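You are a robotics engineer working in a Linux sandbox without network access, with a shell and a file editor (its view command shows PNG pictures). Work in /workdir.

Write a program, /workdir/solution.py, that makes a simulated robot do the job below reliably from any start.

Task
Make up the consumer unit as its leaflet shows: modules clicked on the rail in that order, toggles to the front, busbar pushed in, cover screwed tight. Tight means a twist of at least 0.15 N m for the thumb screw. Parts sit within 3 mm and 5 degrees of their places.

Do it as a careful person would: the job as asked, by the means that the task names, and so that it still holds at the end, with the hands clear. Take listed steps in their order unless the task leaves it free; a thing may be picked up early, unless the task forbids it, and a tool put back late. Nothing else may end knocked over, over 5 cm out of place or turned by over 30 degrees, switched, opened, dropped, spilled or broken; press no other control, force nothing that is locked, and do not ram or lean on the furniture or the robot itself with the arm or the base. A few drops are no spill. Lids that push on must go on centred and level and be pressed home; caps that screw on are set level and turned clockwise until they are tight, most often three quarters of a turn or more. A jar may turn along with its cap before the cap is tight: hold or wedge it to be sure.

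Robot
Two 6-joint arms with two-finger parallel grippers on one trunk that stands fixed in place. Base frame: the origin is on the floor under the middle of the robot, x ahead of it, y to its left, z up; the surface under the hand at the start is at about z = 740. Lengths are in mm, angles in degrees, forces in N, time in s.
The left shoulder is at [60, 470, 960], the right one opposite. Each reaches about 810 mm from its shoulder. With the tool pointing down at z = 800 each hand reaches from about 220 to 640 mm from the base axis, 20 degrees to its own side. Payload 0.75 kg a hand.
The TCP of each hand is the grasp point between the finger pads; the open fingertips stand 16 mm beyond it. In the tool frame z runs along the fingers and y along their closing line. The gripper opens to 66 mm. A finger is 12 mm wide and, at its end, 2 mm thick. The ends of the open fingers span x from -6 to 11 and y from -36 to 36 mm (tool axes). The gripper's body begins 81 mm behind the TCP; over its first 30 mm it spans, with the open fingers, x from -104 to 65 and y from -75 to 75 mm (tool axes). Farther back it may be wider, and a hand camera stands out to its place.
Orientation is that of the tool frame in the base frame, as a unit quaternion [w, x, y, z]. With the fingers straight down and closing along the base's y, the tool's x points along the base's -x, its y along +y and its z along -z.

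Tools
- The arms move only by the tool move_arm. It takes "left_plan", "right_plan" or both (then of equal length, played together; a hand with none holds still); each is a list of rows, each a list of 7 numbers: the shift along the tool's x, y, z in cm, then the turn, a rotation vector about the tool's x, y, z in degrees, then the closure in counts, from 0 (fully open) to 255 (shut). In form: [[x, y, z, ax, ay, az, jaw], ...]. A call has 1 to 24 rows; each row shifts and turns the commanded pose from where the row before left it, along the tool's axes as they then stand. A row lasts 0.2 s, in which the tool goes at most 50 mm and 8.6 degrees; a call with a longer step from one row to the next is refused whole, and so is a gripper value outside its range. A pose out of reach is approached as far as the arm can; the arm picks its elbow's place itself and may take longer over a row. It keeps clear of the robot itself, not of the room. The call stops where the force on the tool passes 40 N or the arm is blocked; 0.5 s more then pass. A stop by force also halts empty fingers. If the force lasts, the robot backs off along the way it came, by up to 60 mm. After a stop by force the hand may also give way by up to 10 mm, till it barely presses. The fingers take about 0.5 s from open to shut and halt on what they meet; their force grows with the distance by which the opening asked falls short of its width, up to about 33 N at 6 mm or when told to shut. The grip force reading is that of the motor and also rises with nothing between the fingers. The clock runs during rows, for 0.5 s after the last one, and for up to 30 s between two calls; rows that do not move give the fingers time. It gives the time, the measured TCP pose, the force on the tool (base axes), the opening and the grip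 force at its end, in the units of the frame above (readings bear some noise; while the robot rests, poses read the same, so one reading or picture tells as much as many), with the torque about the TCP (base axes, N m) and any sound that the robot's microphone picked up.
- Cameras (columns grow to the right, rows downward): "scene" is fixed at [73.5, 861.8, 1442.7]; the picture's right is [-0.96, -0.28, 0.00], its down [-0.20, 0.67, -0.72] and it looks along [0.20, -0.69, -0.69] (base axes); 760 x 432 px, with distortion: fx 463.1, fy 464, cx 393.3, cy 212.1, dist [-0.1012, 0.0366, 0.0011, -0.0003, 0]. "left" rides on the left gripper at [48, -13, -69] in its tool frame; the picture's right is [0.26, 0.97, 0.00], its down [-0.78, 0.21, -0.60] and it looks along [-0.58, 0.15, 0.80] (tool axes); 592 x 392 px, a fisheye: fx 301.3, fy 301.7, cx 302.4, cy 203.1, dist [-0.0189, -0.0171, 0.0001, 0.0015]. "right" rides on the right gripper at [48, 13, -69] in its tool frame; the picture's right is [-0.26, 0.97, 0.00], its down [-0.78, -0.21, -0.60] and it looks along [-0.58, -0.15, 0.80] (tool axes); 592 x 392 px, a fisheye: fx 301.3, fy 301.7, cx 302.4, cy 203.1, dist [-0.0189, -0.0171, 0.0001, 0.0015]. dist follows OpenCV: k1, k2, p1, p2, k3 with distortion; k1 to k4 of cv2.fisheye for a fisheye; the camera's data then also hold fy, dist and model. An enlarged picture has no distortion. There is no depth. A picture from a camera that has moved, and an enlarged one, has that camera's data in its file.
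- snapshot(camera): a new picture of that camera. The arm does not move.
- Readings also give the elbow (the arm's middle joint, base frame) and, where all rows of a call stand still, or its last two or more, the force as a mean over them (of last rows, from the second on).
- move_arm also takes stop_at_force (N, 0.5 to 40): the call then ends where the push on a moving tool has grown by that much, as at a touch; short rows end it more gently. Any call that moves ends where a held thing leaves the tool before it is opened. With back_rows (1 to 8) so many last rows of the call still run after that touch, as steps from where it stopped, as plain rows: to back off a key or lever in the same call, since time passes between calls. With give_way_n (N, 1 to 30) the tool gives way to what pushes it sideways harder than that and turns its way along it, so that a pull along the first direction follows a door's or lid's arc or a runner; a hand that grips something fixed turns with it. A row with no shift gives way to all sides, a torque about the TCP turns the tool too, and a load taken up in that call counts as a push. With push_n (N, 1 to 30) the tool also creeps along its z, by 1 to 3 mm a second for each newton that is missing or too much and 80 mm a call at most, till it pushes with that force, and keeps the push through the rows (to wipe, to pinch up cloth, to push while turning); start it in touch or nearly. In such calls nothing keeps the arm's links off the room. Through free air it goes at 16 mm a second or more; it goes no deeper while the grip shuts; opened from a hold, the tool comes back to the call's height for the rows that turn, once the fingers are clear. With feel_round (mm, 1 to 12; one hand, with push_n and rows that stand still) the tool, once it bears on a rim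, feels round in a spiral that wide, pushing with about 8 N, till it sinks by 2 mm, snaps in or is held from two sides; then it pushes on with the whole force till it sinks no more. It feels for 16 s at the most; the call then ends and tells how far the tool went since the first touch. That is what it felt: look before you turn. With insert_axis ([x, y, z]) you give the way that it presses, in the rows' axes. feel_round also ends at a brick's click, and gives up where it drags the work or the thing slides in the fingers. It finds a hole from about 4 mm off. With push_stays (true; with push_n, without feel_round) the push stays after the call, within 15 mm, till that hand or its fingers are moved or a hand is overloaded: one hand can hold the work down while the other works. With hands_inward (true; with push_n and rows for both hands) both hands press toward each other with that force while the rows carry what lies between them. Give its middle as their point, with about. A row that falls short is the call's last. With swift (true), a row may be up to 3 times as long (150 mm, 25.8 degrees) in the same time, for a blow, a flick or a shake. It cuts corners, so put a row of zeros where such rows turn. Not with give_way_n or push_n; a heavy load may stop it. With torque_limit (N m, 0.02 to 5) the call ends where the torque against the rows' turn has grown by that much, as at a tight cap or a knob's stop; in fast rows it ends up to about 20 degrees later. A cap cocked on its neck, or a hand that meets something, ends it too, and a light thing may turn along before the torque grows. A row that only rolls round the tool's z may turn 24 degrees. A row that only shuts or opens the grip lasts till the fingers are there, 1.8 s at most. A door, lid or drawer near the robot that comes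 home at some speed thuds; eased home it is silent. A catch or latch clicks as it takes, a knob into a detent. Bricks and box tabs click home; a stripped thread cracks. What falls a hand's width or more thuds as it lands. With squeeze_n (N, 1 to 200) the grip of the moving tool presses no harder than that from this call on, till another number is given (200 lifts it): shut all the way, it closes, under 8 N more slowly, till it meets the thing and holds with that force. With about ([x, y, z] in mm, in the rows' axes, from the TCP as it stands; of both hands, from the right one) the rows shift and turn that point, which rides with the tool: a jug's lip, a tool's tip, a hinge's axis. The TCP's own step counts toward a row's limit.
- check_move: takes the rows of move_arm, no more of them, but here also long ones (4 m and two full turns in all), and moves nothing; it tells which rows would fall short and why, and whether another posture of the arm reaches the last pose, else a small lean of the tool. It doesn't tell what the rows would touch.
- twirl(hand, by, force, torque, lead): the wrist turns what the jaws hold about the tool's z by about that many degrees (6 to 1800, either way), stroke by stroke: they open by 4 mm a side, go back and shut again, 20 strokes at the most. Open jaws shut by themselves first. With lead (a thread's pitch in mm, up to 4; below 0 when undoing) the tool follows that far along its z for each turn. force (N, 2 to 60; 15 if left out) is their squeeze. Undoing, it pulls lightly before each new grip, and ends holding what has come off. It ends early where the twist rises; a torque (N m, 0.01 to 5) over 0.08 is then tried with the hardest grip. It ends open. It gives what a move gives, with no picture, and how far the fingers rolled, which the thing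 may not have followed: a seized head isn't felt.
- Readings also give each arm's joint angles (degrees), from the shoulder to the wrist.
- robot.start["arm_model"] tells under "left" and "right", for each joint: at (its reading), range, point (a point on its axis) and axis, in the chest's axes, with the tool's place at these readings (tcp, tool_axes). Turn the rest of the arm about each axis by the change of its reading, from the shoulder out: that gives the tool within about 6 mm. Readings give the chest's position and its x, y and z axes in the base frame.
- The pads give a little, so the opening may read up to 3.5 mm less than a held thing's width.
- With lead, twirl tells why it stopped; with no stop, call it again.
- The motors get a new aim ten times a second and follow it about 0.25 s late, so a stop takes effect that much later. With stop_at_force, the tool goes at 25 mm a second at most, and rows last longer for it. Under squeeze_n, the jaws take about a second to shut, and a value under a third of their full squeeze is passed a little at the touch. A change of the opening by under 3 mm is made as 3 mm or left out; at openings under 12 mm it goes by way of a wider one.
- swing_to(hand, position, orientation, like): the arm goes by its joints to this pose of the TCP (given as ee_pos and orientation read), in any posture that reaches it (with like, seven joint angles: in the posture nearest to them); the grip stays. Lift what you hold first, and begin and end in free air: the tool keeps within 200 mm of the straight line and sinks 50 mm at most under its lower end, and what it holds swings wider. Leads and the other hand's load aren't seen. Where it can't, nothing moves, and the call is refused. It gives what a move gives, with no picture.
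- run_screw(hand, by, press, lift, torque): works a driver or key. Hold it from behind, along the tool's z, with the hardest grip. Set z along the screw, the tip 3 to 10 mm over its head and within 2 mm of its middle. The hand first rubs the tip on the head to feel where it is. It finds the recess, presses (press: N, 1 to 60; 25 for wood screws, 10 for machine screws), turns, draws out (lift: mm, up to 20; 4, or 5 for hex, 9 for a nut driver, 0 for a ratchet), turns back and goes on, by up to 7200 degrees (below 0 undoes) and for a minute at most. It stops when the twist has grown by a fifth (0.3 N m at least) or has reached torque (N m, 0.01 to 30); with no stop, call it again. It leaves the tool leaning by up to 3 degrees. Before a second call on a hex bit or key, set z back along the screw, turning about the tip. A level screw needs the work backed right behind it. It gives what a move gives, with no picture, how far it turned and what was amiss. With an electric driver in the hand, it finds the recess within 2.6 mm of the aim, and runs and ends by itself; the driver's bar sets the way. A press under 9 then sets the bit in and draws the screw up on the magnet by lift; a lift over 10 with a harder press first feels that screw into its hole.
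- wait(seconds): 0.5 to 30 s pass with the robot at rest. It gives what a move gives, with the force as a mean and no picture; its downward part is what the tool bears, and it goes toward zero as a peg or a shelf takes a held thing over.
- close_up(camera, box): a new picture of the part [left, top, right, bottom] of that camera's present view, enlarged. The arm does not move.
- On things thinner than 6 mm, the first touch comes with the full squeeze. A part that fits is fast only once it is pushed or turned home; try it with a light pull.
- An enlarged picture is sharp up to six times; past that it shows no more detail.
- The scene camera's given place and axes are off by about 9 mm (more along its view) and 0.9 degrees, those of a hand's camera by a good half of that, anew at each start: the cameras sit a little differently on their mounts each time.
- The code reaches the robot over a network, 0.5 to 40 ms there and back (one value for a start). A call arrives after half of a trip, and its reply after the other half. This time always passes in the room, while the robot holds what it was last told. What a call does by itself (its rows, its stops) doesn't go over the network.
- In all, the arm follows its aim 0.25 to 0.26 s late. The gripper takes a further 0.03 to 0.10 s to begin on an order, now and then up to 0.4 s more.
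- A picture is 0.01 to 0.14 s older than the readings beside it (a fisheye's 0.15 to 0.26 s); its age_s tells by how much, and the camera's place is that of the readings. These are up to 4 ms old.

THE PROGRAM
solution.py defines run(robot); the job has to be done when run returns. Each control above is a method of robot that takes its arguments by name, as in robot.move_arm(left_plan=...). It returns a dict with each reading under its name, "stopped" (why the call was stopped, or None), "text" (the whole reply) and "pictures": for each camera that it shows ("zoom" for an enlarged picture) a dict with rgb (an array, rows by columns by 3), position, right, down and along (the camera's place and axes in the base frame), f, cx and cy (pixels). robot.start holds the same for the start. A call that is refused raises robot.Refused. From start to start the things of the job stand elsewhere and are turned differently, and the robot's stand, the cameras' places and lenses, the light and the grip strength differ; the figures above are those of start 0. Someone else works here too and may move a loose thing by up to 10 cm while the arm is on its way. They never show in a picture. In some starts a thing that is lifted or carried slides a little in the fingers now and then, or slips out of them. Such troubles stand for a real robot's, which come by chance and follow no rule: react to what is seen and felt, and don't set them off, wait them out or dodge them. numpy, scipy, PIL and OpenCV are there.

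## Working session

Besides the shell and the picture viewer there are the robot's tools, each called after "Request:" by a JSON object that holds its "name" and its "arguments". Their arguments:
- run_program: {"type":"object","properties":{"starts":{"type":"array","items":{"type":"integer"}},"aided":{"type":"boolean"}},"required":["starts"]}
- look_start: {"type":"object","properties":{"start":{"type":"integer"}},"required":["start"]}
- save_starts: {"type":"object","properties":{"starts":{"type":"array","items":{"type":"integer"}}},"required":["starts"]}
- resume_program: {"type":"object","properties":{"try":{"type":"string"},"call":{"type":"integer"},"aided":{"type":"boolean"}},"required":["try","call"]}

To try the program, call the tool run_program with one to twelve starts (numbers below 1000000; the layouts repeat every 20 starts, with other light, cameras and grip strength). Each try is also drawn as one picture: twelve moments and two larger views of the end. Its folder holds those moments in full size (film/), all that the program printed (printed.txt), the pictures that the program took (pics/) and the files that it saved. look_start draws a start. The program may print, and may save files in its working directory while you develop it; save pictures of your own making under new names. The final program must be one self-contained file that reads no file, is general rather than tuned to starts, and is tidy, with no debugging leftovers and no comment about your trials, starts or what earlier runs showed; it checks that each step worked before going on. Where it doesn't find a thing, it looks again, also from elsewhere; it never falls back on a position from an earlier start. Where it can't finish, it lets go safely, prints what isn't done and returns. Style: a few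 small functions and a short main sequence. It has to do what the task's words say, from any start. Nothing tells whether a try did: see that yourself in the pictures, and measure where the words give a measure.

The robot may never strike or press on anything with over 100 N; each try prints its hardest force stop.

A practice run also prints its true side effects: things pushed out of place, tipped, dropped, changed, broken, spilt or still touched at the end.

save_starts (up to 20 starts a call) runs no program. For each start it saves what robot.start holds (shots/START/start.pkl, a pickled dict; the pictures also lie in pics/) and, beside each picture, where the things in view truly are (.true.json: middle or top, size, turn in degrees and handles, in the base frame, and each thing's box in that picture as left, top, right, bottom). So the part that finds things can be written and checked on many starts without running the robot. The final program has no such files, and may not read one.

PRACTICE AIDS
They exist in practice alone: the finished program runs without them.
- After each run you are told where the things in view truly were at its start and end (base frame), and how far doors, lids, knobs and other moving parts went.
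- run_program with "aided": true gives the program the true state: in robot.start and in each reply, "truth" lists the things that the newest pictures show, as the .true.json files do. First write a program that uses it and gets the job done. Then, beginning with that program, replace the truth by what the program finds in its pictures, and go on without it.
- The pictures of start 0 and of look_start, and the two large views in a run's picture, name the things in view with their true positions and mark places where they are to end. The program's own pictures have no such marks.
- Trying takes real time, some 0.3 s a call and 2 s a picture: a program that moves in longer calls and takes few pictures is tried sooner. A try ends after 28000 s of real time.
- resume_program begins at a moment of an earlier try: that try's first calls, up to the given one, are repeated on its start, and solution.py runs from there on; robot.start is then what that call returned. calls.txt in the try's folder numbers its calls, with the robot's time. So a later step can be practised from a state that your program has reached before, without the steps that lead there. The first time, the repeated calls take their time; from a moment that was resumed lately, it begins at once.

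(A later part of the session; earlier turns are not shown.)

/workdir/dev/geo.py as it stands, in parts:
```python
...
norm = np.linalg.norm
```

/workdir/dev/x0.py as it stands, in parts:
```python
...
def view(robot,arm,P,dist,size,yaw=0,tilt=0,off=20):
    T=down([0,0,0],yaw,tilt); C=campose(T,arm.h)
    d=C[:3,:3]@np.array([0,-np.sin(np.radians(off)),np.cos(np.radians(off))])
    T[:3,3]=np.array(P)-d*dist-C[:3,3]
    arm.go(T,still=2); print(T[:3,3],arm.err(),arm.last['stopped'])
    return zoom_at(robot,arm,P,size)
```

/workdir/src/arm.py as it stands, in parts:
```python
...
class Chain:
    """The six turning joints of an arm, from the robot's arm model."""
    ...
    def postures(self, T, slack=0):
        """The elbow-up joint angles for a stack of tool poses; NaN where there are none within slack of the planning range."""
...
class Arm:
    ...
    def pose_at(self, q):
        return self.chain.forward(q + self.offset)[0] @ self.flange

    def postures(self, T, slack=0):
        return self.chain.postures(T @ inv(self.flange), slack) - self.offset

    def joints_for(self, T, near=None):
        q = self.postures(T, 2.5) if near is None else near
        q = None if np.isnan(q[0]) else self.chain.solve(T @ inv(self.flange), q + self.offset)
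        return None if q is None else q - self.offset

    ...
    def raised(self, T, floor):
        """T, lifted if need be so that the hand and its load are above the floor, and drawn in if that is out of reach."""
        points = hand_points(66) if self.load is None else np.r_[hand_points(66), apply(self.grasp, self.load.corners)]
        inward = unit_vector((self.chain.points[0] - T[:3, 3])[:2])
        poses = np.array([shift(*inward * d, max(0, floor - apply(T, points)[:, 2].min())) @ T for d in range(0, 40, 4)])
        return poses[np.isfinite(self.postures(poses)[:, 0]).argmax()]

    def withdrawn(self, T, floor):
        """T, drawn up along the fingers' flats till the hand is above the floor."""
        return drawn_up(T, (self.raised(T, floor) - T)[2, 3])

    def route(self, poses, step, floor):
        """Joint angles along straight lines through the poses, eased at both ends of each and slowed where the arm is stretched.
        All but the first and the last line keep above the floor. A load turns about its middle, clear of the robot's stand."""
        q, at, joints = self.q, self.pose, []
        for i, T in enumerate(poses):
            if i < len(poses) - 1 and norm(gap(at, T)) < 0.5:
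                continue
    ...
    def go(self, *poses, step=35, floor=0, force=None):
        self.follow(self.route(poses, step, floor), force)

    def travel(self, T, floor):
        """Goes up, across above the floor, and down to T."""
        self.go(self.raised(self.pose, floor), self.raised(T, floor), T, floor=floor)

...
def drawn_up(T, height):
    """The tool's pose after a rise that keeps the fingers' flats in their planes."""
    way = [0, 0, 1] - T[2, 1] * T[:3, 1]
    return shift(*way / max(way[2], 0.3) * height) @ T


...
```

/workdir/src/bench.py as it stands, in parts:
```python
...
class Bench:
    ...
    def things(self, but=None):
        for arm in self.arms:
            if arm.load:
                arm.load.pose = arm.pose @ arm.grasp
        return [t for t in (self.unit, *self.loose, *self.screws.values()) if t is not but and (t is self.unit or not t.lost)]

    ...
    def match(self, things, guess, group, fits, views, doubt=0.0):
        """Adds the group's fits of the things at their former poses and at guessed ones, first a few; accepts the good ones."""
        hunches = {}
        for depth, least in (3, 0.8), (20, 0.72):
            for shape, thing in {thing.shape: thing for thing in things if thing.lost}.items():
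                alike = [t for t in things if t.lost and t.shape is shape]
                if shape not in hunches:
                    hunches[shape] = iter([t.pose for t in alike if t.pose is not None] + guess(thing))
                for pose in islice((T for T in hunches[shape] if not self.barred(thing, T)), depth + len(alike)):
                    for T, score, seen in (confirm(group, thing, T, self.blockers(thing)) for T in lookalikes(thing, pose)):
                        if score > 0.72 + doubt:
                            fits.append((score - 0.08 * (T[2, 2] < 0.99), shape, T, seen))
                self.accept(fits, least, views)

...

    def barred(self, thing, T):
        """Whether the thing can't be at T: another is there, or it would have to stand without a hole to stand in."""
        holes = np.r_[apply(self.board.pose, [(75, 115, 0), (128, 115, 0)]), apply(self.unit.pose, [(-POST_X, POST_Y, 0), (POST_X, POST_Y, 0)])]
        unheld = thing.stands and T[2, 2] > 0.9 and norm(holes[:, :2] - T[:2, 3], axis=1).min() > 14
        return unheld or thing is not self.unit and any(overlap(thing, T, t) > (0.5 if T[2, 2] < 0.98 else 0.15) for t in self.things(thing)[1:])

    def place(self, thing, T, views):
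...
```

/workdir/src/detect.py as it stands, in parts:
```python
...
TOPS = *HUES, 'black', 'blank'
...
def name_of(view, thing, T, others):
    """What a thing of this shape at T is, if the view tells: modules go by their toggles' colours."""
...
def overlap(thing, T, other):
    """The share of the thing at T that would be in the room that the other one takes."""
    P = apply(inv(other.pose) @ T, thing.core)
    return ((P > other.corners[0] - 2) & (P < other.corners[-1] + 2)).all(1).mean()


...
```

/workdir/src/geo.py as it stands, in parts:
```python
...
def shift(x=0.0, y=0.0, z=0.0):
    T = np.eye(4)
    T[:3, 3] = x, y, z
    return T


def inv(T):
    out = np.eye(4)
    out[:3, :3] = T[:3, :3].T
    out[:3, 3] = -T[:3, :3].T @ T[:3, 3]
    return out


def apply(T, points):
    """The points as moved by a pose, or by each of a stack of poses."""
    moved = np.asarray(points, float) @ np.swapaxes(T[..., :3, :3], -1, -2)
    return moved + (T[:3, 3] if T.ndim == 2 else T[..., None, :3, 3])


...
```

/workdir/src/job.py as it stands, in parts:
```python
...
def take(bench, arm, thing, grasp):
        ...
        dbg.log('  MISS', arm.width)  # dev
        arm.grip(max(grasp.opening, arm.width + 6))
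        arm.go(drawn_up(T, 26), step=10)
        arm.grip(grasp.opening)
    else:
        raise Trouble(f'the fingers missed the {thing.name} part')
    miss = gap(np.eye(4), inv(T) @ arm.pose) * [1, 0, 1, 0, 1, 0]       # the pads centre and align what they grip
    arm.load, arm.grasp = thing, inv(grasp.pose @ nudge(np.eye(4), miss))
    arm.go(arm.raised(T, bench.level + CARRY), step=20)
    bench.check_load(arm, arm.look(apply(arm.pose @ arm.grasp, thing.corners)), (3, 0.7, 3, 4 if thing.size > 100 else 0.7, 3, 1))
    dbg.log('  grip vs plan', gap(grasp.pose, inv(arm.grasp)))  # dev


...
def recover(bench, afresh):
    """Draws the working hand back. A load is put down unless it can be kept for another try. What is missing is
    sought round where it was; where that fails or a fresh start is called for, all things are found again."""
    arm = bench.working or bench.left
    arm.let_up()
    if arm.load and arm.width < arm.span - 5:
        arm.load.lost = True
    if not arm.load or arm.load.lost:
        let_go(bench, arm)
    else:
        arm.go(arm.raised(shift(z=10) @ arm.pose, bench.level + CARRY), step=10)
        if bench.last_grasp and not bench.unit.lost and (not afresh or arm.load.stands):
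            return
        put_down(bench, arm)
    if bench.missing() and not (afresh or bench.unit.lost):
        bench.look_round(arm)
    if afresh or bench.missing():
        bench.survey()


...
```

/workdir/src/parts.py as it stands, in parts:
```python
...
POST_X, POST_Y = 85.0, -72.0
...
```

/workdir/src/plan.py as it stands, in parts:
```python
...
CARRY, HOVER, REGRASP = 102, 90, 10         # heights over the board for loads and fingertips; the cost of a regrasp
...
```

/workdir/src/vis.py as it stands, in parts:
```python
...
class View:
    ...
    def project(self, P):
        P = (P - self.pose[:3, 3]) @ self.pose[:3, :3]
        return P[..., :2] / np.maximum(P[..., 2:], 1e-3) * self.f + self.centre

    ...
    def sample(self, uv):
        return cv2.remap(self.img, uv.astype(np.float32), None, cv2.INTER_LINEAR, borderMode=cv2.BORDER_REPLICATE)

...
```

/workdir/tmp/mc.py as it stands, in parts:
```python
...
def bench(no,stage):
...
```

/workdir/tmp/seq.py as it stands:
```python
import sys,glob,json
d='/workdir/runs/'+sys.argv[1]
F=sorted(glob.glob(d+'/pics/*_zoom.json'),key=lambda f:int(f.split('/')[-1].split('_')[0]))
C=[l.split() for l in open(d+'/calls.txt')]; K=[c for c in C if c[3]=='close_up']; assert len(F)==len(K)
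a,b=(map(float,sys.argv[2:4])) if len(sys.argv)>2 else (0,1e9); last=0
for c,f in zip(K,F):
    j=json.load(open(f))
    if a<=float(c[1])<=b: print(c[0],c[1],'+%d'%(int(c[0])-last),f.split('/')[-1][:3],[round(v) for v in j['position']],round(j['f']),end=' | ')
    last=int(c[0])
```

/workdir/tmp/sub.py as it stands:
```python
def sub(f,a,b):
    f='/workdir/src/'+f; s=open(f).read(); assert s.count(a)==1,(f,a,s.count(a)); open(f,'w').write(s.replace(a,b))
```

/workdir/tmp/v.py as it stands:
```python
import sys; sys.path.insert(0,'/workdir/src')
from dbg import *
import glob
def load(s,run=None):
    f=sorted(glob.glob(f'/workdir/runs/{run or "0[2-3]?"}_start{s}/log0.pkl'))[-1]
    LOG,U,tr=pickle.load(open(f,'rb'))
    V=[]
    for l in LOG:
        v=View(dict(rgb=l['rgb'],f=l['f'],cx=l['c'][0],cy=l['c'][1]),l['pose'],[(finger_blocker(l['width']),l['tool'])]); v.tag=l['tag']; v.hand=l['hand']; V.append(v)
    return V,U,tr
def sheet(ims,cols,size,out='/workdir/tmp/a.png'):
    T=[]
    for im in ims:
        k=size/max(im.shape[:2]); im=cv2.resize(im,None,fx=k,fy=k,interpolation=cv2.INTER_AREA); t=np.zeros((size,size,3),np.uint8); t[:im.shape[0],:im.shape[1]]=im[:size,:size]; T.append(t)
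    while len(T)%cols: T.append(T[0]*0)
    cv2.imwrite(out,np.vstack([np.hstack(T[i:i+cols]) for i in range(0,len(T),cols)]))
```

```bash
cd /workdir/tmp; for a in "234 167 180" "220 232 246" "238 154 168" "238 224 238" "238 425 450" "229 140 172"; do set -- $a; echo "== $1"; python3 seq.py 049_start$1 $2 $3; echo; done; tail -22 ../runs/049_start238/dev.log | cut -c1-200 | head -16; tail -14 ../runs/049_start238/calls.log | cut -c1-200; cat ../src/detect.py | sed -n 1,215p
```

```text
== 234
100 176.8 +9 120 [410, 230, 1086] 364 | 102 178.7 +2 122 [449, 283, 1084] 364 | 
== 220
127 242.3 +9 152 [297, 24, 1087] 364 | 129 245.1 +2 154 [436, 74, 1100] 364 | 
== 238
99 165.5 +9 120 [364, 54, 1093] 364 | 101 167.3 +2 122 [459, 93, 1090] 364 | 
== 238
125 235.7 +10 149 [291, 337, 1136] 364 | 127 237.8 +2 151 [386, 382, 1090] 364 | 
== 238
205 428.8 +9 237 [436, 222, 1090] 364 | 207 430.6 +2 239 [414, 212, 1151] 364 | 209 434.0 +2 242 [376, 178, 1147] 364 | 211 446.2 +2 244 [564, 200, 936] 767 | 
== 229
69 141.7 +2 085 [448, 346, 1125] 364 | 71 143.2 +2 087 [433, 320, 1140] 364 | 73 159.0 +2 090 [481, 293, 921] 471 | 75 161.4 +2 092 [480, 292, 864] 351 | 
TAKE screw left [511.33 275.15 760.27 -36.77 104.57 129.26] tool z [-0.01 -0.71 -0.71] (22.6, 36, 3.0, np.True_) t 399.0
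  refind screw 0.81 [-4.44  3.41 -1.33 -0.3   0.03  3.45] 27
  refine screw 0.62 [ 0.97 -1.46  0.9   0.36 -0.33 -0.14] 28
  settled [-0.24 -0.21 -0.28 -0.19  0.14 -0.31]
  held screw 0.75 [-3.21 -0.07 -1.49  0.05 -1.34  0.3 ] w 21.4 29
  grip vs plan [-2.66 -0.03  0.5   0.25  0.92  0.17]
  took (22.6, 36, 3.0, np.True_) w 21.4
FETCHED screw t 414.5
DROP screw (0, 118, 45) t 417.9
found screw screw 0.8 0.85 [460.3  209.83 760.27  89.22 -11.99  79.7 ]
FOUND True [-58.81 118.3   11.5 ] [ 1.   -0.09  0.  ] [('thumb screw', [455.0, 193.0, 761.0], 175.0), ('thumb screw', [335.0, 333.0, 763.0], -89.0)]
TAKE screw left [460.3  209.83 760.27  76.54 -53.61  -5.01] tool z [-0.5  -0.22 -0.84] (4, 14, np.int64(14), False) t 434.0
  refind screw 0.83 [ 0.35  0.23  0.93 -0.12  0.27 -0.24] 30
TROUBLE a place is out of the left arm's reach 446.1
TROUBLE a place is out of the left arm's reach 449.5
TROUBLE a place is out of the left arm's reach 452.5
222 457.4 move_arm {'left_plan': 2} [510.1, 234.2, 874.3] F [9.2, -4.3, 0.8] M [-0.11, 0.01, 0.07] w 14.6 0.0 
223 458.6 move_arm {'left_plan': 3} [510.1, 234.3, 874.2] F [8.3, -3.8, 1.0] M [-0.08, -0.03, 0.02] w 14.6 0.1 
224 459.5 move_arm {'left_plan': 2} [509.0, 235.3, 874.8] F [-23.1, 6.9, -2.8] M [-0.18, -0.33, 0.14] w 14.6 0.1 
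225 460.4 move_arm {'left_plan': 2} [508.5, 235.9, 875.0] F [-7.3, 2.1, -0.1] M [-0.06, -0.13, 0.09] w 14.6 0.1 
226 461.6 move_arm {'left_plan': 3} [508.5, 236.0, 875.0] F [-5.6, 1.0, 0.9] M [-0.11, -0.1, 0.09] w 14.6 0.0 
227 462.5 move_arm {'left_plan': 2} [508.5, 236.1, 874.9] F [5.7, -2.5, 1.3] M [-0.06, 0.01, 0.03] w 14.6 0.0 
228 463.5 move_arm {'left_plan': 2} [508.4, 236.2, 874.8] F [5.5, -3.3, 1.1] M [-0.05, 0.01, -0.01] w 14.6 0.0 
229 464.6 move_arm {'left_plan': 3} [508.4, 236.3, 874.7] F [4.3, -2.0, 1.0] M [-0.08, 0.02, 0.0] w 14.6 0.0 
230 465.5 move_arm {'left_plan': 2} [508.3, 236.4, 874.6] F [12.2, -5.2, 1.7] M [-0.05, 0.17, -0.06] w 14.6 0.1 
231 466.5 move_arm {'left_plan': 2} [508.4, 236.4, 874.8] F [9.8, -3.7, 1.3] M [-0.04, 0.17, -0.04] w 14.6 0.1 
232 467.6 move_arm {'left_plan': 3} [508.3, 236.5, 874.6] F [9.5, -3.3, 1.8] M [-0.02, 0.17, -0.03] w 14.6 0.0 
233 468.6 move_arm {'left_plan': 2} [508.1, 236.8, 874.1] F [16.6, -6.5, 1.7] M [0.0, 0.34, -0.11] w 14.6 0.0 
234 469.5 move_arm {'left_plan': 2} [507.6, 237.1, 874.4] F [-16.6, 4.5, -1.8] M [-0.13, -0.32, 0.12] w 14.6 0.1 
235 470.6 move_arm {'left_plan': 3} [507.7, 237.1, 874.4] F [-14.9, 3.2, -1.4] M [-0.12, -0.31, 0.18] w 14.6 0.2 
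from calib import *


# ---------------------------------------------------------------- finding things

HUES = {'red': (2, -1, -1), 'yellow': (3, 2, -5), 'green': (-1, 2, -1), 'blue': (-1, 0, 1)}
TOPS = *HUES, 'black', 'blank'
SHADES = {'screw': (box_corners((-4, -4, 20), (4, 4, 24)), -2.0, -0.4),
          'busbar': ([(x, 0, 10) for x in range(-56, 57, 16)], -0.9, -0.15),
          'blank': ([(0, y, 62) for y in (-15, -5, 5, 15)] + [(0, y, 42) for y in (-34, 34)], -0.35, 1.0)}


def is_grey(view, colours, darkest, brightest):
    """Which of the view's colours are greys within that range, against the picture's white."""
    shade = colours - np.percentile(view.img[::8, ::8], 99, (0, 1))
    return (darkest < shade.mean(-1)) & (shade.mean(-1) < brightest) & (np.ptp(shade, axis=-1) < 0.27)


def rays(view, uv):
    return np.c_[(uv - view.centre) / view.f, np.ones(len(uv))] @ view.pose[:3, :3].T


def outline(view, name):
    """The view's mask of what the hand leaves free, and the pixels, directions and strengths of the edges there,
    weakest first. With a name, only the edges that border on the grey of that thing."""
    h, w = view.img.shape[:2]
    grid = np.stack(np.meshgrid(np.arange(4, w, 8), np.arange(4, h, 8)), -1)
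    free = view.shows(view.pose[:3, 3] + 200 * rays(view, grid.reshape(-1, 2))).reshape(grid.shape[:2])
    free = cv2.resize(cv2.erode(np.float32(free), np.ones((3, 3))), (w, h))
    slope = np.stack([cv2.Sobel(view.img, cv2.CV_32F, 1 - k, k) / 4 for k in (0, 1)], -1)
    slope = np.take_along_axis(slope, norm(slope, axis=3).argmax(2)[..., None, None], 2)[:, :, 0]
    edges = cv2.Canny(np.int16(1000 * slope[..., 0]), np.int16(1000 * slope[..., 1]), 35, 50, L2gradient=True) * (free > 0.5)
    if name:
        _, darkest, brightest = SHADES.get(name, SHADES['blank'])
        edges *= cv2.dilate(np.uint8(is_grey(view, view.img, darkest - 0.5, brightest)), np.ones((5, 5)))
    v, u = np.nonzero(edges)
    size, along = norm(slope[v, u], axis=1), unit_vector(slope[v, u])[:, ::-1] * [1, -1]
    order = np.argsort(size)
    return free, np.c_[u, v][order], along[order], (size ** 2 / (size ** 2 + 0.08 ** 2))[order]


class EdgeMaps:
    """The edges of several views, laid on level planes over a patch of the bench and sorted by bearing."""
    BINS, RIM = 12, 90

    def __init__(self, views, low, high, cell, name=None):
        self.low, self.cell, self.planes = np.array(low, float), cell, {}
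        self.size = np.int32((high - self.low) / cell) + 1
        self.views = [(view, *outline(view, name)) for view in views]

    def bins(self, ways, rounded=np.round):
        return np.int32(rounded(np.arctan2(ways[..., 1], ways[..., 0]) / np.pi * self.BINS)) % self.BINS

    def plane(self, z):
        """By bearing and cell, from 0 to 4: how well the views agree on an edge at this height."""
        if z not in self.planes:
            w, h = self.size + 2 * self.RIM
            origin = self.low - self.RIM * self.cell
            total, cover = np.zeros((self.BINS, h, w), np.float32), np.zeros((h, w), np.float32)
            for view, free, uv, along, strength in self.views:
                eye, at, ahead = view.pose[:3, 3], rays(view, uv), rays(view, uv + along)
                a, b = ((eye + r * ((z - eye[2]) / r[:, 2:].clip(None, -0.2)) - [*origin, 0]) / self.cell for r in (at, ahead))
                ok = ((a[:, :2] > 0) & (a[:, :2] < [w - 1, h - 1])).all(1) & (at[:, 2] < -0.2)
                marks = np.zeros_like(total)
                for rounded in np.floor, np.ceil:
                    marks[self.bins((b - a)[ok], rounded), np.int32(a[ok, 1] + 0.5), np.int32(a[ok, 0] + 0.5)] = strength[ok]
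                total += [cv2.dilate(m, np.ones((3, 3))) for m in marks]
                K = np.array([[view.f, 0, view.centre[0]], [0, view.f, view.centre[1]], [0, 0, 1]])
                H = K @ view.pose[:3, :3].T @ np.c_[np.eye(3, 2) * self.cell, [*origin, z] - eye]
                cover += cv2.warpPerspective(free, H, (int(w), int(h)), flags=cv2.WARP_INVERSE_MAP)
            total /= cover.clip(1)
            self.planes[z] = np.uint8((total - 0.6 * cv2.blur(total.mean(0), (5, 5))).clip(0, 0.8) * 5 + 0.5)
        return self.planes[z]

    def totals(self, thing, level, tumbled):
        """Gives each of the thing's attitudes on a level, at each bearing, with the edges that it meets at each cell."""
        (w, h), shape = self.size, thing.shape
        for rest in thing.attitudes(tumbled):
            rest = shift(*-apply(rest, thing.middle)[:2], level) @ rest
            P, D = apply(rest, shape.P), shape.D @ rest[:3, :3].T
            seen = np.flatnonzero(shape.seen_from(apply(inv(rest), [0, 0, level + 350])) & (np.abs(D[:, 2]) < 0.75))
            bearings = unit_vector(D[seen, :2])
            share = np.cumsum(1 / (np.abs(bearings @ bearings.T) > 0.9).sum(1) ** tumbled)
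            seen = seen[np.searchsorted(share, np.linspace(0, share[-1], 60))]
            planes = [self.plane(z) for z in 2 * self.cell * np.round(P[seen, 2] / (2 * self.cell))]
            count = 2 * int((0.8 if tumbled else 1.6) * norm(P[seen, :2], axis=1).max() / self.cell + 6)
            for T in (turn(z=yaw) for yaw in np.linspace(0, 360, count, endpoint=False)):
                cells = np.int32(apply(T, P[seen])[:, :2] / self.cell + self.RIM + 0.5)
                total = np.zeros((h, w), np.uint8)
                for plane, k, (i, j) in zip(planes, self.bins(apply(T, D[seen])), cells):
                    total += plane[k, j:j + h, i:i + w]
                yield T @ rest, total

    def sweep(self, thing, level):
        """The poses of the thing at rest on a level, best first by the edges that they meet."""
        best, which, poses = np.zeros(self.size[::-1], np.float32), np.zeros(self.size[::-1], int), []
        for T, total in self.totals(thing, level, False):
            better = total > best
            best[better], which[better] = total[better], len(poses)
            poses.append(T)
        rank = best + cv2.GaussianBlur(best, (0, 0), 1) / 240
        j, i = np.nonzero(rank == cv2.dilate(rank, np.ones((7, 7))))
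        order = np.argsort(-rank[j, i])[:400]
        return [shift(*(self.low + self.cell * np.array([i, j]))) @ poses[which[j, i]] for j, i in zip(j[order], i[order])]

    def distances(self, free, uv, along):
        """By bearing and pixel, how far off the nearest edge is; not a number where the view shows nothing."""
        plain = np.ones((self.BINS, *free.shape), np.uint8)
        for rounded in np.floor, np.ceil:
            plain[self.bins(along, rounded), uv[:, 1], uv[:, 0]] = 0
        far = np.array([cv2.distanceTransform(p, cv2.DIST_L2, 3) for p in plain])
        far[:, free < 0.5] = far[:, [0, -1]] = far[:, :, [0, -1]] = np.nan
        return far

    def rater(self, thing, relief):
        """A function that rates many poses at once, by the edges near their outlines, less their share sunk in the relief.
        The more wary, the more it prefers poses that show much outline."""
        shape, ways = thing.shape, unit_vector(np.random.default_rng(0).normal(size=(300, 3)))
        facing = [np.flatnonzero(shape.seen_from(thing.middle + 350 * way) & (np.abs(shape.D @ way) < 0.85)) for way in ways]
        weights = np.array([len(seen) for seen in facing]) / max(map(len, facing))
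        facing = np.array([seen[np.int32(np.linspace(0, len(seen) - 1, 40))] for seen in facing])
        sights = [(view, self.distances(free, uv, along)) for view, free, uv, along, _ in self.views]

        def rate(poses, blur, wary):
            met, shown, core = 0, wary * len(sights), apply(poses, thing.core)
            for view, far in sights:
                way = (np.einsum('nij,ni->nj', poses[:, :3, :3], view.pose[:3, 3] - poses[:, :3, 3]) @ ways.T).argmax(1)
                a, b = (view.project(apply(poses, P[facing[way]])) for P in (shape.P, shape.P + shape.D))
                u, v = np.moveaxis(np.int32(a.clip(0, np.array(far.shape[:0:-1]) - 1) + 0.5), 2, 0)
                near = 1 / (1 + (far[self.bins(b - a), v, u] / blur) ** 2)
                met, shown = met + weights[way] * np.nansum(near - 0.2, 1), shown + weights[way] * np.isfinite(near).sum(1)
            return met / shown - 0.4 * (core[..., 2] < relief.under(core) - 4).mean(1)

        return rate

    def rummage(self, thing, levels, relief):
        """The poses in which the thing may lie after a fall, best first. Each attitude starts at its best cell in each
        ninth of the patch."""
        cells = np.arange(self.size.prod()).reshape(3, self.size[1] // 3, 3, -1).swapaxes(1, 2).reshape(9, -1)
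        found = [(T, cells[range(9), met.argmax(1)], met.max(1))
                 for level in levels for T, total in self.totals(thing, level, True) for met in [total.ravel()[cells]]]
        attitudes, cells, met = map(np.array, zip(*found))
        best, rate = np.argsort(met.ravel())[-25000:], self.rater(thing, relief)
        poses = attitudes[best // 9]
        poses[:, :2, 3] += self.low + self.cell * np.transpose(divmod(cells.ravel()[best], self.size[0])[::-1])
        return [T for pair in zip(*(sift(thing, poses, partial(rate, wary=wary)) for wary in (30, 3))) for T in pair]


def sift(thing, poses, rate):
    """Improves the better ones of many poses, ever fewer, by random steps. Gives the best that are unlike each other."""
    rng, marks = np.random.default_rng(0), apply(thing.twins, thing.corners[[0, 3, 5]]).mean(0)
    for keep, blur, step, steps in (1500, 3, 3, 12), (400, 2.2, 2, 30), (100, 1.5, 1.2, 60), (40, 1.5, 0, 0):
        poses = poses[np.argsort(-rate(poses, blur))]
        unlike = np.unique(np.round(2.3 * apply(poses, marks).reshape(-1, 9) / thing.size), axis=0, return_index=True)[1]
        poses = poses[np.sort(unlike)[:keep]]
        rating = rate(poses, blur)
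        for _ in range(steps):
            moves, tried = step * rng.normal(size=(len(poses), 6)) * rng.uniform(0.3, 1.5, (len(poses), 1)), poses.copy()
            tried[:, :3, :3] = Rotation.from_rotvec(moves[:, 3:] * [2, 2, 1.3] / thing.size).as_matrix() @ poses[:, :3, :3]
            tried[:, :3, 3] += moves[:, :3] * [0.6, 0.6, 1] + (poses - tried)[:, :3, :3] @ thing.middle
            rated = rate(tried, blur)
            poses[rated > rating], rating = tried[rated > rating], np.maximum(rated, rating)
    return poses


def lookalikes(thing, T):
    """A pose and those that may be taken for it: turned half round and, for the busbar, rolled over or off by a tooth."""
    frames = [T @ shift(*thing.middle), shift(*apply(T, thing.middle))][:1 if T[2, 2] > 0.99 else 2]
    poses = [T, *(F @ turn(z=180) @ inv(F) @ T for F in frames)]
    if thing.name == 'busbar':
        poses += [T @ rolled(a) for a in (90, 180, 270)]
        poses = [G @ rolled(y=180 * (G[2, 2] < 0)) for G in poses if G[2, 1] > -0.7]
    return [G @ echo for G in poses for echo in (np.eye(4), *thing.echoes)]


def spot(view, thing, near):
    """The best fit of a large thing within 250 mm of a point, in a view whose pose is only roughly known."""
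    poses = EdgeMaps([view], near[:2] - 250, near[:2] + 250, 3.0).sweep(thing, near[2])[:3]
    return max((best_fit(view, thing.shape, T, (5, 5, 10, 3, 3, 2), tries=8) for pose in poses for T in lookalikes(thing, pose)),
               key=lambda r: r[1])


def best_views(views, points, count):
    """The views that show the points best, if they show about half of them at least."""
    points = np.array(points)
    views = [view for view in views if view.shows(points).mean() > 0.45]
    return sorted(views, key=lambda view: norm(view.pose[:2, 3] - points.mean(0)[:2]) / 1000 - view.shows(points).mean())[:count]


def confirm(views, thing, T, others):
    """Fits the thing near T in the views that show it. Gives its pose, its score and, best first, each view with its own fit."""
    sights = [(view, thing.shape) for view in best_views(views, apply(T, thing.corners), 3)]
    if not sights:
        return T, 0.0, []
    for _ in range(3):
        before, frame = T, shift(*apply(T, thing.middle))
        T, score = fit(sights, T, leeway(T, (3, 3, 2, 5, 5, 5), frame), (8, 5, 3), others)
        if score < 0.5 or norm(gap(before, T)[3:]) < 3:
            break
    fits = [fit([sight], T, leeway(T, (2, 2, 1, 0.5, 0.5, 1), frame), (4, 3), others) for sight in sights]
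    fits = sorted(zip(fits, sights), key=lambda r: -r[0][1])
    scores = [score for (_, score), _ in fits]
    return T, (scores[0] + sum(scores)) / (len(scores) + 1), [(view, G) for (G, _), (view, _) in fits]


def in_shade(view, thing, T, others):
    """Whether a colourless thing at T shows as the grey that it should be."""
    if thing.name not in SHADES:
        return True
    points, darkest, brightest = SHADES[thing.name]
    P = apply(T, points)[view.shows(apply(T, points), others)]
    return 2 * len(P) >= len(points) and is_grey(view, np.median(view.sample(view.project(P)[None])[0], 0), darkest, brightest)


def name_of(view, thing, T, others):
```

```bash
cd /workdir; sed -n '215,$p' src/detect.py; cd tmp; cat > shw2.py <<'E'
from v import *
ims=[]
for s in sys.argv[1:]:
    d,k=s.split(':'); im=cv2.imread(f'/workdir/runs/049_start{d}/pics/{int(k):03d}_zoom.png'); cv2.putText(im,s,(5,25),0,.9,(0,255,255),2); ims.append(im)
sheet(ims,3,620)
E
python3 shw2.py 234:120 234:122 220:152 220:154 238:149 238:120; sed -n '/^def overview/,/^def /p' ../src/calib.py; sed -n '/^def edge_marks/,$p' ../src/vis.py
```

```text
def name_of(view, thing, T, others):
    """What a thing of this shape at T is, if the view tells: modules go by their toggles' colours."""
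    if thing.name not in TOPS:
        return thing.name
    half, _, top = thing.corners[-1]
    xs = (half - 5) * unit_vector(apply(inv(T), view.pose[:3, 3]))[0] + np.array([-1.5, 0, 1.5])
    toggle = apply(T, list(product(xs, [-12.4, -11.4, -10.4, *[11.4, 12.4, 13.4] * (thing.name == 'blank')], [top - 4])))
    body = apply(T, list(product(xs, np.linspace(10, 21, 6), [NOSE_TOP - 2])))
    over_nose = apply(T, [(xs[1], -11.4, NOSE_TOP + 4)])
    if not view.shows(np.r_[toggle, body], others).all() or not view.shows(over_nose, [(module_shape(round(half / 9), True), T)]).all():
        return None
    toggle, body = (view.sample(view.project(P)[None])[0] for P in (toggle, body))
    tint = toggle.mean(0) - np.percentile(body, 85, axis=0)
    name_of.tint = tint  # dev
    hues = unit_vector(np.array(list(HUES.values()))) @ tint
    if hues.max() > 0.13 - 0.1 * min(tint.mean(), 0):
        return list(HUES)[hues.argmax()]
    return 'black' if tint.mean() < -0.4 else 'blank'


def voted_name(seen, thing, others):
    """The name that most of the views give, or else the first of them."""
    names = [name_of(view, thing, T, others) for view, T in seen if in_shade(view, thing, T, others)]
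    return max(filter(None, names), key=names.count, default=None)


def hole_votes(views, blank, near, others):
    """How many more views tell that the blank has its terminal's hole at its front than at its back."""
    votes = 0
    for view in views:
        T, score = fit([(view, blank.shape)], near, leeway(near, (3, 3, 1, 0.5, 0.5, 1)), (8, 5, 3), others)
        slant = unit_vector(apply(inv(T), view.pose[:3, 3]))[1]
        P = apply(T, list(product((-7, -2, 2, 7), [np.sign(slant) * 41], (21, 23, 25))))
        if score > 0.8 and abs(slant) > 0.27 and view.shows(P, others).all():
            contrast = view.sample(view.project(P)[None]).reshape(4, -1).mean(1) @ [0.5, -0.5, -0.5, 0.5]
            votes += np.sign(slant) * (int(contrast < 0.01) - int(contrast > 0.07))
    return votes


def bore_offset(view, T):
    """How far a post's dark bore lies from the middle of the cover's hole at about T; zero where it does not show clearly."""
    grid = np.array(list(product(np.arange(-3.6, 3.7, 0.2), repeat=2)))
    round_ = np.array([(np.cos(a), np.sin(a)) for a in np.radians(np.arange(0, 360, 10))])

    def rims(middles, r, z):
        outer, inner = (apply(T, np.insert(middles[:, None] + (r + d) * round_, 2, z, axis=2)) for d in (0.25, -0.25))
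        return (view.sample(view.project(outer)) - view.sample(view.project(inner))).mean(2)

    hole, eye = grid[rims(grid, 4.6, 0).clip(-0.1, 0.15).sum(1).argmax()], apply(inv(T), view.pose[:3, 3])
    showing = norm(grid[:, None] + 2.7 * round_ + 4 * eye[:2] / eye[2], axis=2) < 4.2
    scores = ((rims(hole + grid, 2.7, -4).clip(-0.1, 0.3) - 0.03) * showing).sum(1)
    bore_offset.note = hole, grid[scores.argmax()], scores.max()  # dev
    return grid[scores.argmax()] * (scores.max() > 3.2)


def overlap(thing, T, other):
    """The share of the thing at T that would be in the room that the other one takes."""
    P = apply(inv(other.pose) @ T, thing.core)
    return ((P > other.corners[0] - 2) & (P < other.corners[-1] + 2)).all(1).mean()


def rested(thing, T, board):
    """The pose with the thing set level if it nearly is, and set on the board or the table if it nearly is."""
    def ground(P):
        return board.pose[2, 3] - BOARD_HEIGHT * (np.abs(apply(inv(board.pose), P)) > board.corners[-1] + 3)[..., :2].any(-1)

    middle, P = shift(*apply(T, thing.middle)), apply(T, thing.shape.P)
    height = (P[:, 2] - ground(P)).min()
    for rest in *thing.rests, *thing.stands:
        up = (T @ inv(rest))[:3, 2]
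        if up[2] > np.cos(np.radians(20 if thing.name == 'screw' else 5)):
            T = middle @ swing(up, [0, 0, 1]) @ inv(middle) @ T
            height = (T @ inv(rest))[2, 3] - ground(middle[:3, 3])
    return shift(z=-height * (height < 8)) @ T
def overview(arm, target, rng):
    """Goes to a handy outlook and takes a wide picture of the target; gives a list that is empty where there is none."""
    found = list(islice(outlooks(arm, target, 360, rng), 12))
    if found:
        arm.go(min(found, key=lambda a: norm(a[1] - arm.q) + 0.5 * norm((a[0] @ arm.mount)[:2, 3] - target[:2]))[0])
    return [arm.picture([130, 0, 470, 260]) for _ in found[:1]]


def solve_offsets(arms, T):
def edge_marks(view, shape, T, others, reach):
    """For each visible sample: its place on the shape, the edge's normal in the picture, and the
    places along that normal and the strengths of the three best edges within reach pixels."""
    ok = visible(view, shape, T, others)
    uv = view.project(apply(T, shape.P))
    along = view.project(apply(T, shape.P + 0.5 * shape.D)) - uv
    length = norm(along, axis=1)
    ok &= length > 0.25 * np.median(length)
    if not ok.any():
        return np.zeros((0, 3)), np.zeros((0, 2)), np.zeros((0, 3)), np.zeros((0, 3))
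    uv, along, tone = uv[ok], along[ok] / length[ok, None], shape.tone[ok, None]
    normal = np.c_[along[:, 1], -along[:, 0]]
    steps = np.arange(-reach - 2, reach + 3)
    line = uv[:, None] + steps[:, None] * normal[:, None]
    profile = sum(view.sample(line + s * along[:, None]) for s in (-2, 0, 2)) / 3
    slope = profile[:, 2:] - profile[:, :-2]
    size = norm(slope, axis=2)
    left, mid, right = size[:, :-2], size[:, 1:-1], size[:, 2:]
    strength = ((mid >= left) & (mid > right)) * mid ** 2 / (mid ** 2 + 0.06 ** 2) * (0.7 + np.minimum(mid, 0.3))
    strength = strength * np.where((slope[:, 1:-1] * tone).sum(2) < 0, 1 - np.abs(tone).max(2), 1)
    place = steps[2:-2] + 0.5 * (left - right) / np.minimum(left - 2 * mid + right, -1e-6)
    best = np.argsort(-strength / (1 + (steps[2:-2] / (2 * reach)) ** 2), axis=1)[:, :3]
    place = np.take_along_axis(place, best, 1) + (uv * normal).sum(1, keepdims=True)
    return shape.P[ok], normal, place, np.take_along_axis(strength, best, 1)


def edge_rows(view, T, marks, sigma):
    """Soft matches of samples to their edges: miss in pixels, weight, and pixels per gap of T."""
    P, normal, place, strength = marks
    P = apply(T, P)
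    now = (view.project(P) * normal).sum(1)
    miss = place - now[:, None]
    w = strength * np.exp(-0.5 * np.minimum((miss / sigma) ** 2, 60))
    total = w.sum(1)
    slope = np.stack([(view.project(P + 0.05 * e) * normal).sum(1) - now for e in np.eye(3)], 1) / 0.05
    return np.c_[(w * miss).sum(1) / (total + 1e-12), total / (total + 0.25),
                 slope, np.radians(np.cross(P - T[:3, 3], slope))]


def leeway(T, spread, frame=None):
    """The gaps of T that go with a spread in mm and degrees along and about a frame's axes, as columns."""
    frame = shift(*T[:3, 3]) if frame is None else frame
    A = np.kron(np.eye(2), frame[:3, :3])
    A[:3, 3:] = np.radians(np.cross(frame[:3, :3].T, T[:3, 3] - frame[:3, 3])).T
    return A * spread


def fit(sights, T, loose, reaches=(10, 5, 3), others=(), anchor=None):
    """Refines a pose T on the edges in (view, shape) pairs. It is drawn toward the anchor, the
    less the more leeway it has. Gives the pose and the share of edges found."""
    anchor = T if anchor is None else anchor
    stiff = np.linalg.inv(loose @ loose.T)

    def rows(sigma):
        return np.vstack([edge_rows(view, T, m, sigma) for (view, _), m in zip(sights, marks)])

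    for reach in reaches:
        marks = [edge_marks(view, shape, T, others, reach) for view, shape in sights]
        if sum(len(m[0]) for m in marks) < 15:
            return T, 0.0
        for sigma in np.geomspace(0.6 * reach, max(0.7, 0.2 * reach), 4):
            r = rows(sigma)
            weighed = r[:, 2:].T * r[:, 1] / (1.5 * sigma) ** 2 * min(1, 400 / reach / len(r))
            T = nudge(T, np.linalg.solve(weighed @ r[:, 2:] + stiff, weighed @ r[:, 0] + stiff @ gap(T, anchor)))
    return T, rows(0.9)[:, 1].mean() / 0.8 - 0.004 * gap(T, anchor) @ stiff @ gap(T, anchor)


def best_fit(view, shape, T, spread, frame=None, tries=12, others=()):
    """The best of several fits that start round T; a clearly good one ends the search. A fit
    gains nothing by hiding the shape."""
    loose, best, expected = leeway(T, spread, frame), (T, 0.0), visible(view, shape, T, others).sum()
    for i, step in enumerate(np.random.default_rng(0).normal(size=(tries, 6)) @ loose.T):
        found, score = fit([(view, shape)], nudge(T, 0.8 * step * (i > 0)), loose, (20, 10, 5, 3), others, T)
        score *= min(1, visible(view, shape, found, others).sum() / (0.8 * expected + 1))
        best = max(best, (found, score), key=lambda r: r[1])
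        if best[1] > 0.88:
            break
    return best
```

View /workdir/tmp/a.png

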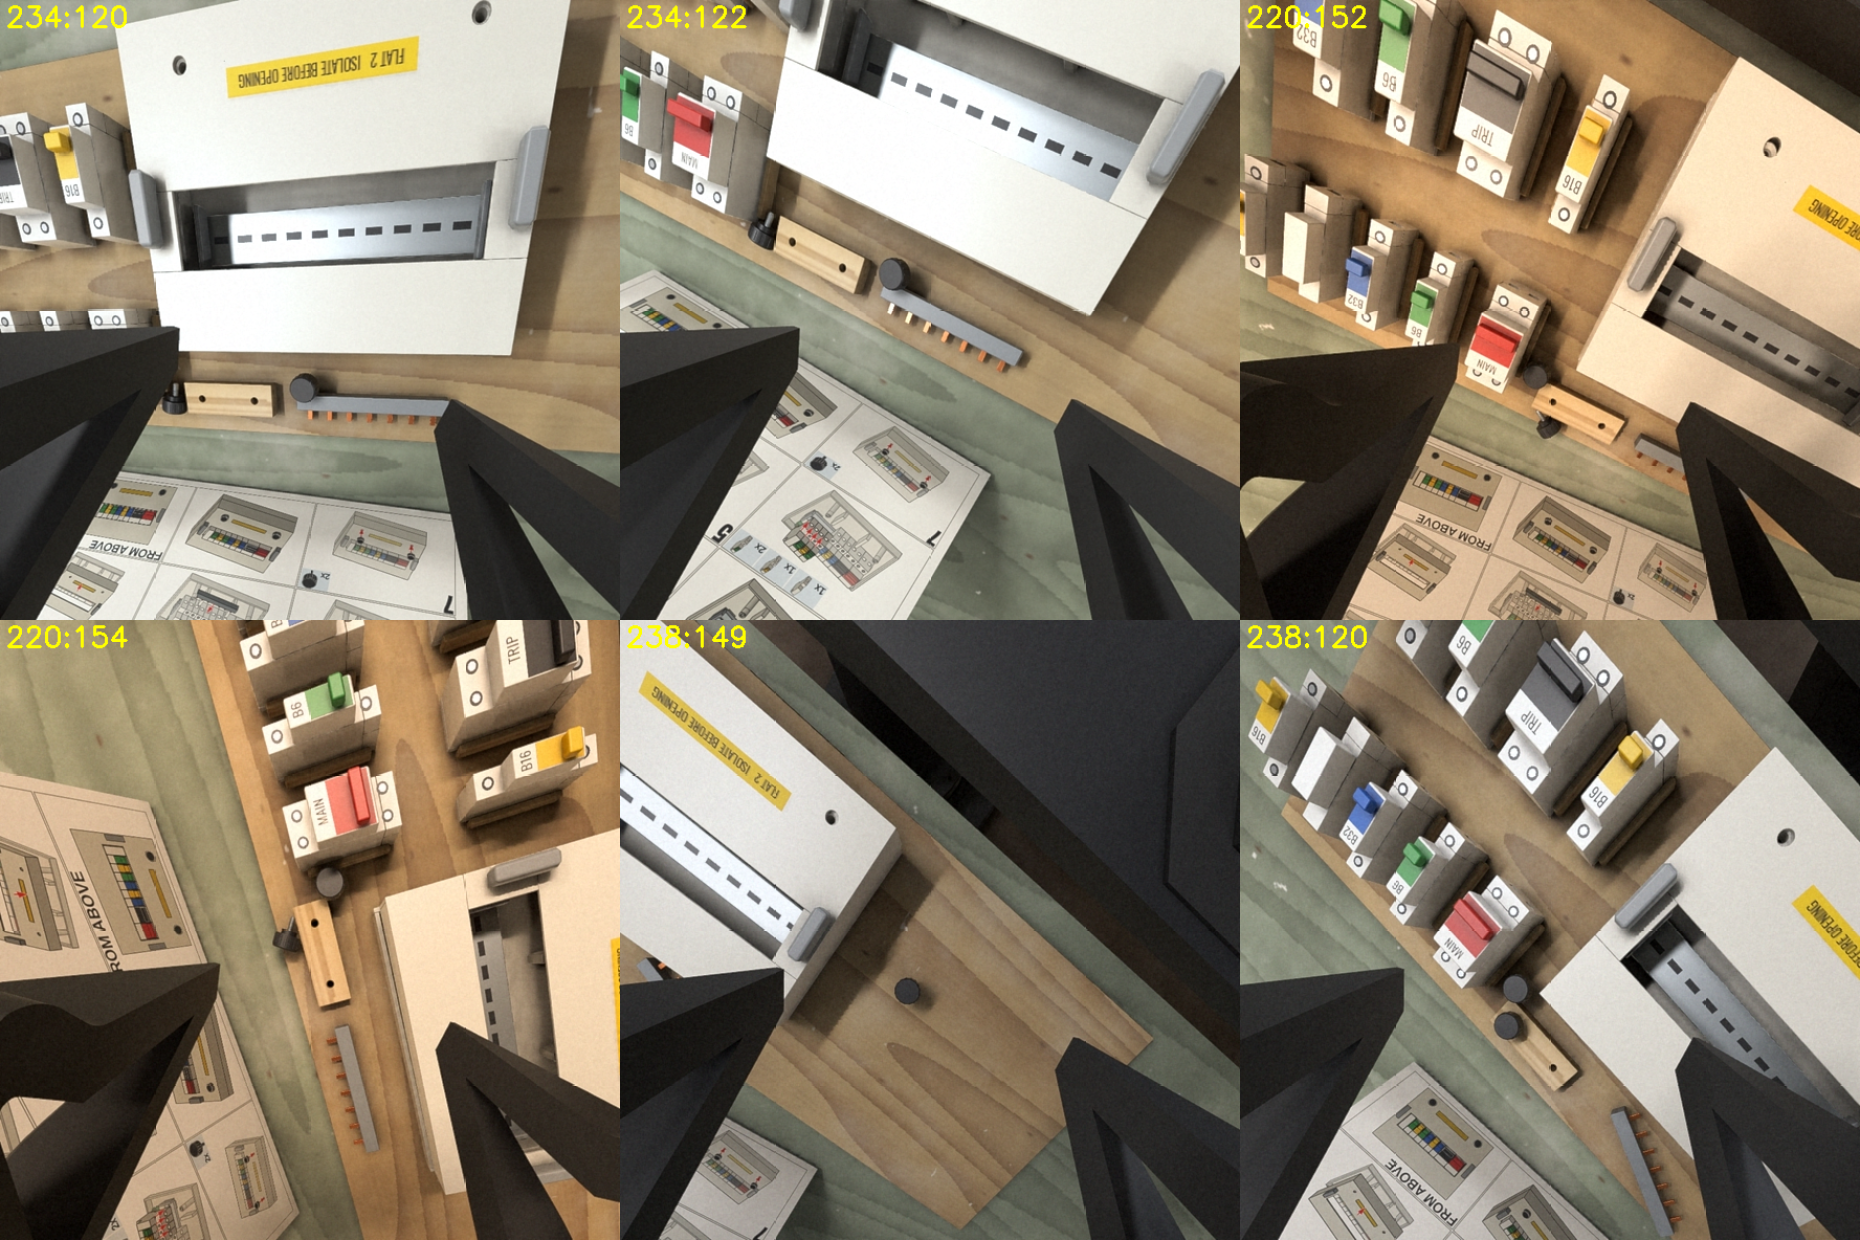

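```bash
cd /workdir/tmp; cat > e50.py <<'E'
from sub import *
sub('arm.py','''    def withdrawn(self, T, floor):
        """T, drawn up along the fingers' flats till the hand is above the floor."""
        return drawn_up(T, (self.raised(T, floor) - T)[2, 3])
''','''    def withdrawn(self, T, floor):
        """T, drawn up along the fingers' flats till the hand is above the floor."""
        return self.nearest(drawn_up(T, (self.raised(T, floor) - T)[2, 3]))

    def nearest(self, T):
        """T or, where that is out of reach, the pose with the joints held to their range."""
        if self.joints_for(T) is not None:
            return T
        return self.pose_at(np.clip(self.postures(T, 360), Chain.LOW - self.offset, Chain.HIGH - self.offset))
''')
sub('arm.py','''        self.go(self.raised(self.pose, floor), self.raised(T, floor), T, floor=floor)''','''        self.go(self.nearest(self.raised(self.pose, floor)), self.nearest(self.raised(T, floor)), T, floor=floor)''')
sub('job.py','arm.go(arm.raised(T, bench.level + CARRY), step=20)','arm.go(arm.nearest(arm.raised(T, bench.level + CARRY)), step=20)')
sub('job.py','arm.go(arm.raised(shift(z=10) @ arm.pose, bench.level + CARRY), step=10)','arm.go(arm.nearest(arm.raised(shift(z=10) @ arm.pose, bench.level + CARRY)), step=10)')
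sub('bench.py','''                            fits.append((score - 0.08 * (T[2, 2] < 0.99), shape, T, seen))''','''                            fits.append((score - 0.08 * (T[2, 2] < 0.99) - 0.11 * self.on_tiptoe(thing, T), shape, T, seen))''')
sub('bench.py','''    def barred(self, thing, T):
        """Whether the thing can't be at T: another is there, or it would have to stand without a hole to stand in."""
        holes = np.r_[apply(self.board.pose, [(75, 115, 0), (128, 115, 0)]), apply(self.unit.pose, [(-POST_X, POST_Y, 0), (POST_X, POST_Y, 0)])]
        unheld = thing.stands and T[2, 2] > 0.9 and norm(holes[:, :2] - T[:2, 3], axis=1).min() > 14
        return unheld or thing is not self.unit and any(overlap(thing, T, t) > (0.5 if T[2, 2] < 0.98 else 0.15) for t in self.things(thing)[1:])
''','''    def on_tiptoe(self, thing, T):
        """Whether the thing at T would be a screw that stands without a hole to stand in."""
        holes = np.r_[apply(self.board.pose, [(75, 115, 0), (128, 115, 0)]), apply(self.unit.pose, [(-POST_X, POST_Y, 0), (POST_X, POST_Y, 0)])]
        return thing.name == 'screw' and T[2, 2] > 0.9 and norm(holes[:, :2] - T[:2, 3], axis=1).min() > 14

    def barred(self, thing, T):
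        """Whether the thing can't be at T: it would hang in the air behind the board, or another is there."""
        def in_the_way(other):
            on_top = other.name == thing.name == 'screw' and norm((apply(T, thing.middle) - apply(other.pose, other.middle))[:2]) < 12
            return on_top or overlap(thing, T, other) > (0.5 if T[2, 2] < 0.98 else 0.15)

        _, back, height = apply(inv(self.board.pose) @ T, thing.corners).min(0)
        return thing is not self.unit and (back > 140 and height > 20 or any(map(in_the_way, self.things(thing)[1:])))
''')
sub('detect.py','''    """What a thing of this shape at T is, if the view tells: modules go by their toggles' colours."""
    if thing.name not in TOPS:
''','''    """What a thing of this shape at T is, if the view tells: modules go by their toggles' colours, and an
    upright screw shows no shaft on its top."""
    if thing.name == 'screw' and T[2, 2] > 0.9:
        top = view.sample(view.project(apply(T, list(product(range(-5, 6), range(-5, 6), [28]))))[None]).mean(2)
        name_of.spot = top.max() - np.median(top)  # dev
        return thing.name if top.max() - np.median(top) < 0.5 else None
    if thing.name not in TOPS:
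''')
E
python3 e50.py; sed -n '/^class View/,/^class Shape/p' ../src/vis.py | head -50; sed -n '/TAKE busbar left \[510/,/found unit/p' ../runs/049_start229/dev.log; awk '$2>159 && $2<172' ../runs/049_start229/calls.log | cut -c1-230; ls ../runs/049_start229/ov | head -12
```

```text
class View:
    """An enlarged picture, its camera's pose, and the (shape, pose) pairs that may hide things."""

    def __init__(self, pic, pose, blockers=()):
        self.rgb = np.asarray(pic['rgb'])
        self.img = cv2.GaussianBlur(np.log(self.rgb.astype(np.float32) + 25), (0, 0), 0.8)
        self.f, self.centre = pic['f'], np.array([pic['cx'], pic['cy']])
        self.pose, self.blockers = pose, list(blockers)

    def project(self, P):
        P = (P - self.pose[:3, 3]) @ self.pose[:3, :3]
        return P[..., :2] / np.maximum(P[..., 2:], 1e-3) * self.f + self.centre

    def inside(self, uv):
        return ((uv > 3) & (uv < np.array(self.rgb.shape[1::-1]) - 4)).all(-1)

    def sample(self, uv):
        return cv2.remap(self.img, uv.astype(np.float32), None, cv2.INTER_LINEAR, borderMode=cv2.BORDER_REPLICATE)

    def shows(self, P, others=()):
        """Which of the points are in the picture and not hidden."""
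        ok = self.inside(self.project(P))
        for shape, T in [*self.blockers, *others]:
            back = inv(T)
            ok[ok] = ~shape.hides(apply(back, P[ok]), apply(back, self.pose[:3, 3]), 0.6)
        return ok


class Shape:
TAKE busbar left [510.73 310.63 748.68   0.     0.   -86.83] tool z [-0.  0. -1.] (40, 48, 14, False) t 143.1
  refind busbar 0.88 [ 0.19 -3.08 -0.79 -0.04 -0.01 -0.11] 4
  refine busbar 0.91 [ 2.15 -0.25  1.95  0.27 -0.38  0.09] 5
  settled [ 0.44 -0.66  0.29 -0.12 -0.1   0.02]
TROUBLE the left arm was stopped: stopped in row 9 (left hand): the held thing left the tool; the commanded pose is now the measured one 169.0
found busbar busbar 0.8 0.95 [511.22 309.09 748.68  -0.     0.   -95.45]
TAKE busbar left [511.22 309.09 748.68  -0.     0.   -95.45] tool z [-0. -0. -1.] (40, 48, 14, False) t 179.6
  refind busbar 0.91 [-0.14  1.07  0.51 -0.09  0.03  0.42] 6
  refine busbar 0.27 [ 1.01  0.24  0.82  0.09 -0.02 -0.56] 7
  settled [-0.03  0.13 -0.39 -0.29 -0.37 -0.08]
  MISS 0.0
  refine busbar 0.31 [-0.46  0.53  0.59  0.05  0.   -0.76] 8
  settled [ 1.02 -0.68 -0.09 -0.22 -0.28  0.05]
  MISS 0.0
  refine busbar 0.31 [-0.74  1.2   0.73 -0.06 -0.01 -0.86] 9
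  settled [ 0.68 -0.25 -0.02  0.01 -0.28  0.02]
  MISS 0.0
TROUBLE the fingers missed the busbar part 222.4
found unit unit 0.8 0.94 [401.25 268.72 748.68   0.    -0.   -91.85]
74 161.3 move_arm {'left_plan': 8} [528.0, 306.8, 796.8] F [4.5, -0.7, 5.1] M [0.07, 0.36, 0.02] w 48.0 0.2 
76 163.0 move_arm {'left_plan': 5} [528.4, 305.9, 773.8] F [2.4, -0.4, 4.9] M [0.09, 0.37, 0.08] w 48.0 0.1 
77 164.0 move_arm {'left_plan': 2} [528.5, 305.6, 767.9] F [-14.3, 6.4, 2.9] M [-0.17, -0.19, 0.04] w 48.0 0.0 
78 164.9 move_arm {'left_plan': 2} [528.9, 304.7, 771.0] F [14.2, -4.1, -7.3] M [0.03, -0.17, -0.04] w 48.0 0.0 
79 166.3 move_arm {'left_plan': 3} [528.8, 303.9, 771.2] F [7.2, -3.4, -0.7] M [-0.06, -0.36, -0.08] w 39.4 27.0 
80 169.0 move_arm {'left_plan': 9} [527.9, 306.1, 870.7] F [-0.6, 0.0, 0.6] M [0.13, 0.07, 0.01] w 0.0 19.2 {'stopped': 'stopped in row 9 (left hand): the held thing left the tool; the commanded pose is now the measured one'}
81 170.0 move_arm {'left_plan': 2} [527.6, 306.0, 870.9] F [5.2, -0.9, -2.2] M [-0.02, 0.1, -0.01] w 0.0 19.1 
82 171.0 move_arm {'left_plan': 2} [528.0, 306.1, 871.0] F [3.2, -0.5, -3.8] M [-0.06, -0.34, 0.0] w 0.0 19.9 
001_busbar.jpg
002_near.jpg
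003_held.jpg
004_busbar.jpg
005_near.jpg
006_busbar.jpg
007_near.jpg
008_near.jpg
009_near.jpg
010_busbar.jpg
011_near.jpg
012_held.jpg
```

Request:
{"name": "save_starts", "arguments": {"starts": [220,223,226,229,234,238]}}

```text
shots/220: start.pkl, pics/000_scene.true.json, pics/000_right.true.json, pics/000_left.true.json
shots/223: start.pkl, pics/000_scene.true.json, pics/000_right.true.json, pics/000_left.true.json
shots/226: start.pkl, pics/000_scene.true.json, pics/000_right.true.json, pics/000_left.true.json
shots/229: start.pkl, pics/000_scene.true.json, pics/000_right.true.json, pics/000_left.true.json
shots/234: start.pkl, pics/000_scene.true.json, pics/000_right.true.json, pics/000_left.true.json
shots/238: start.pkl, pics/000_scene.true.json, pics/000_right.true.json, pics/000_left.true.json
```

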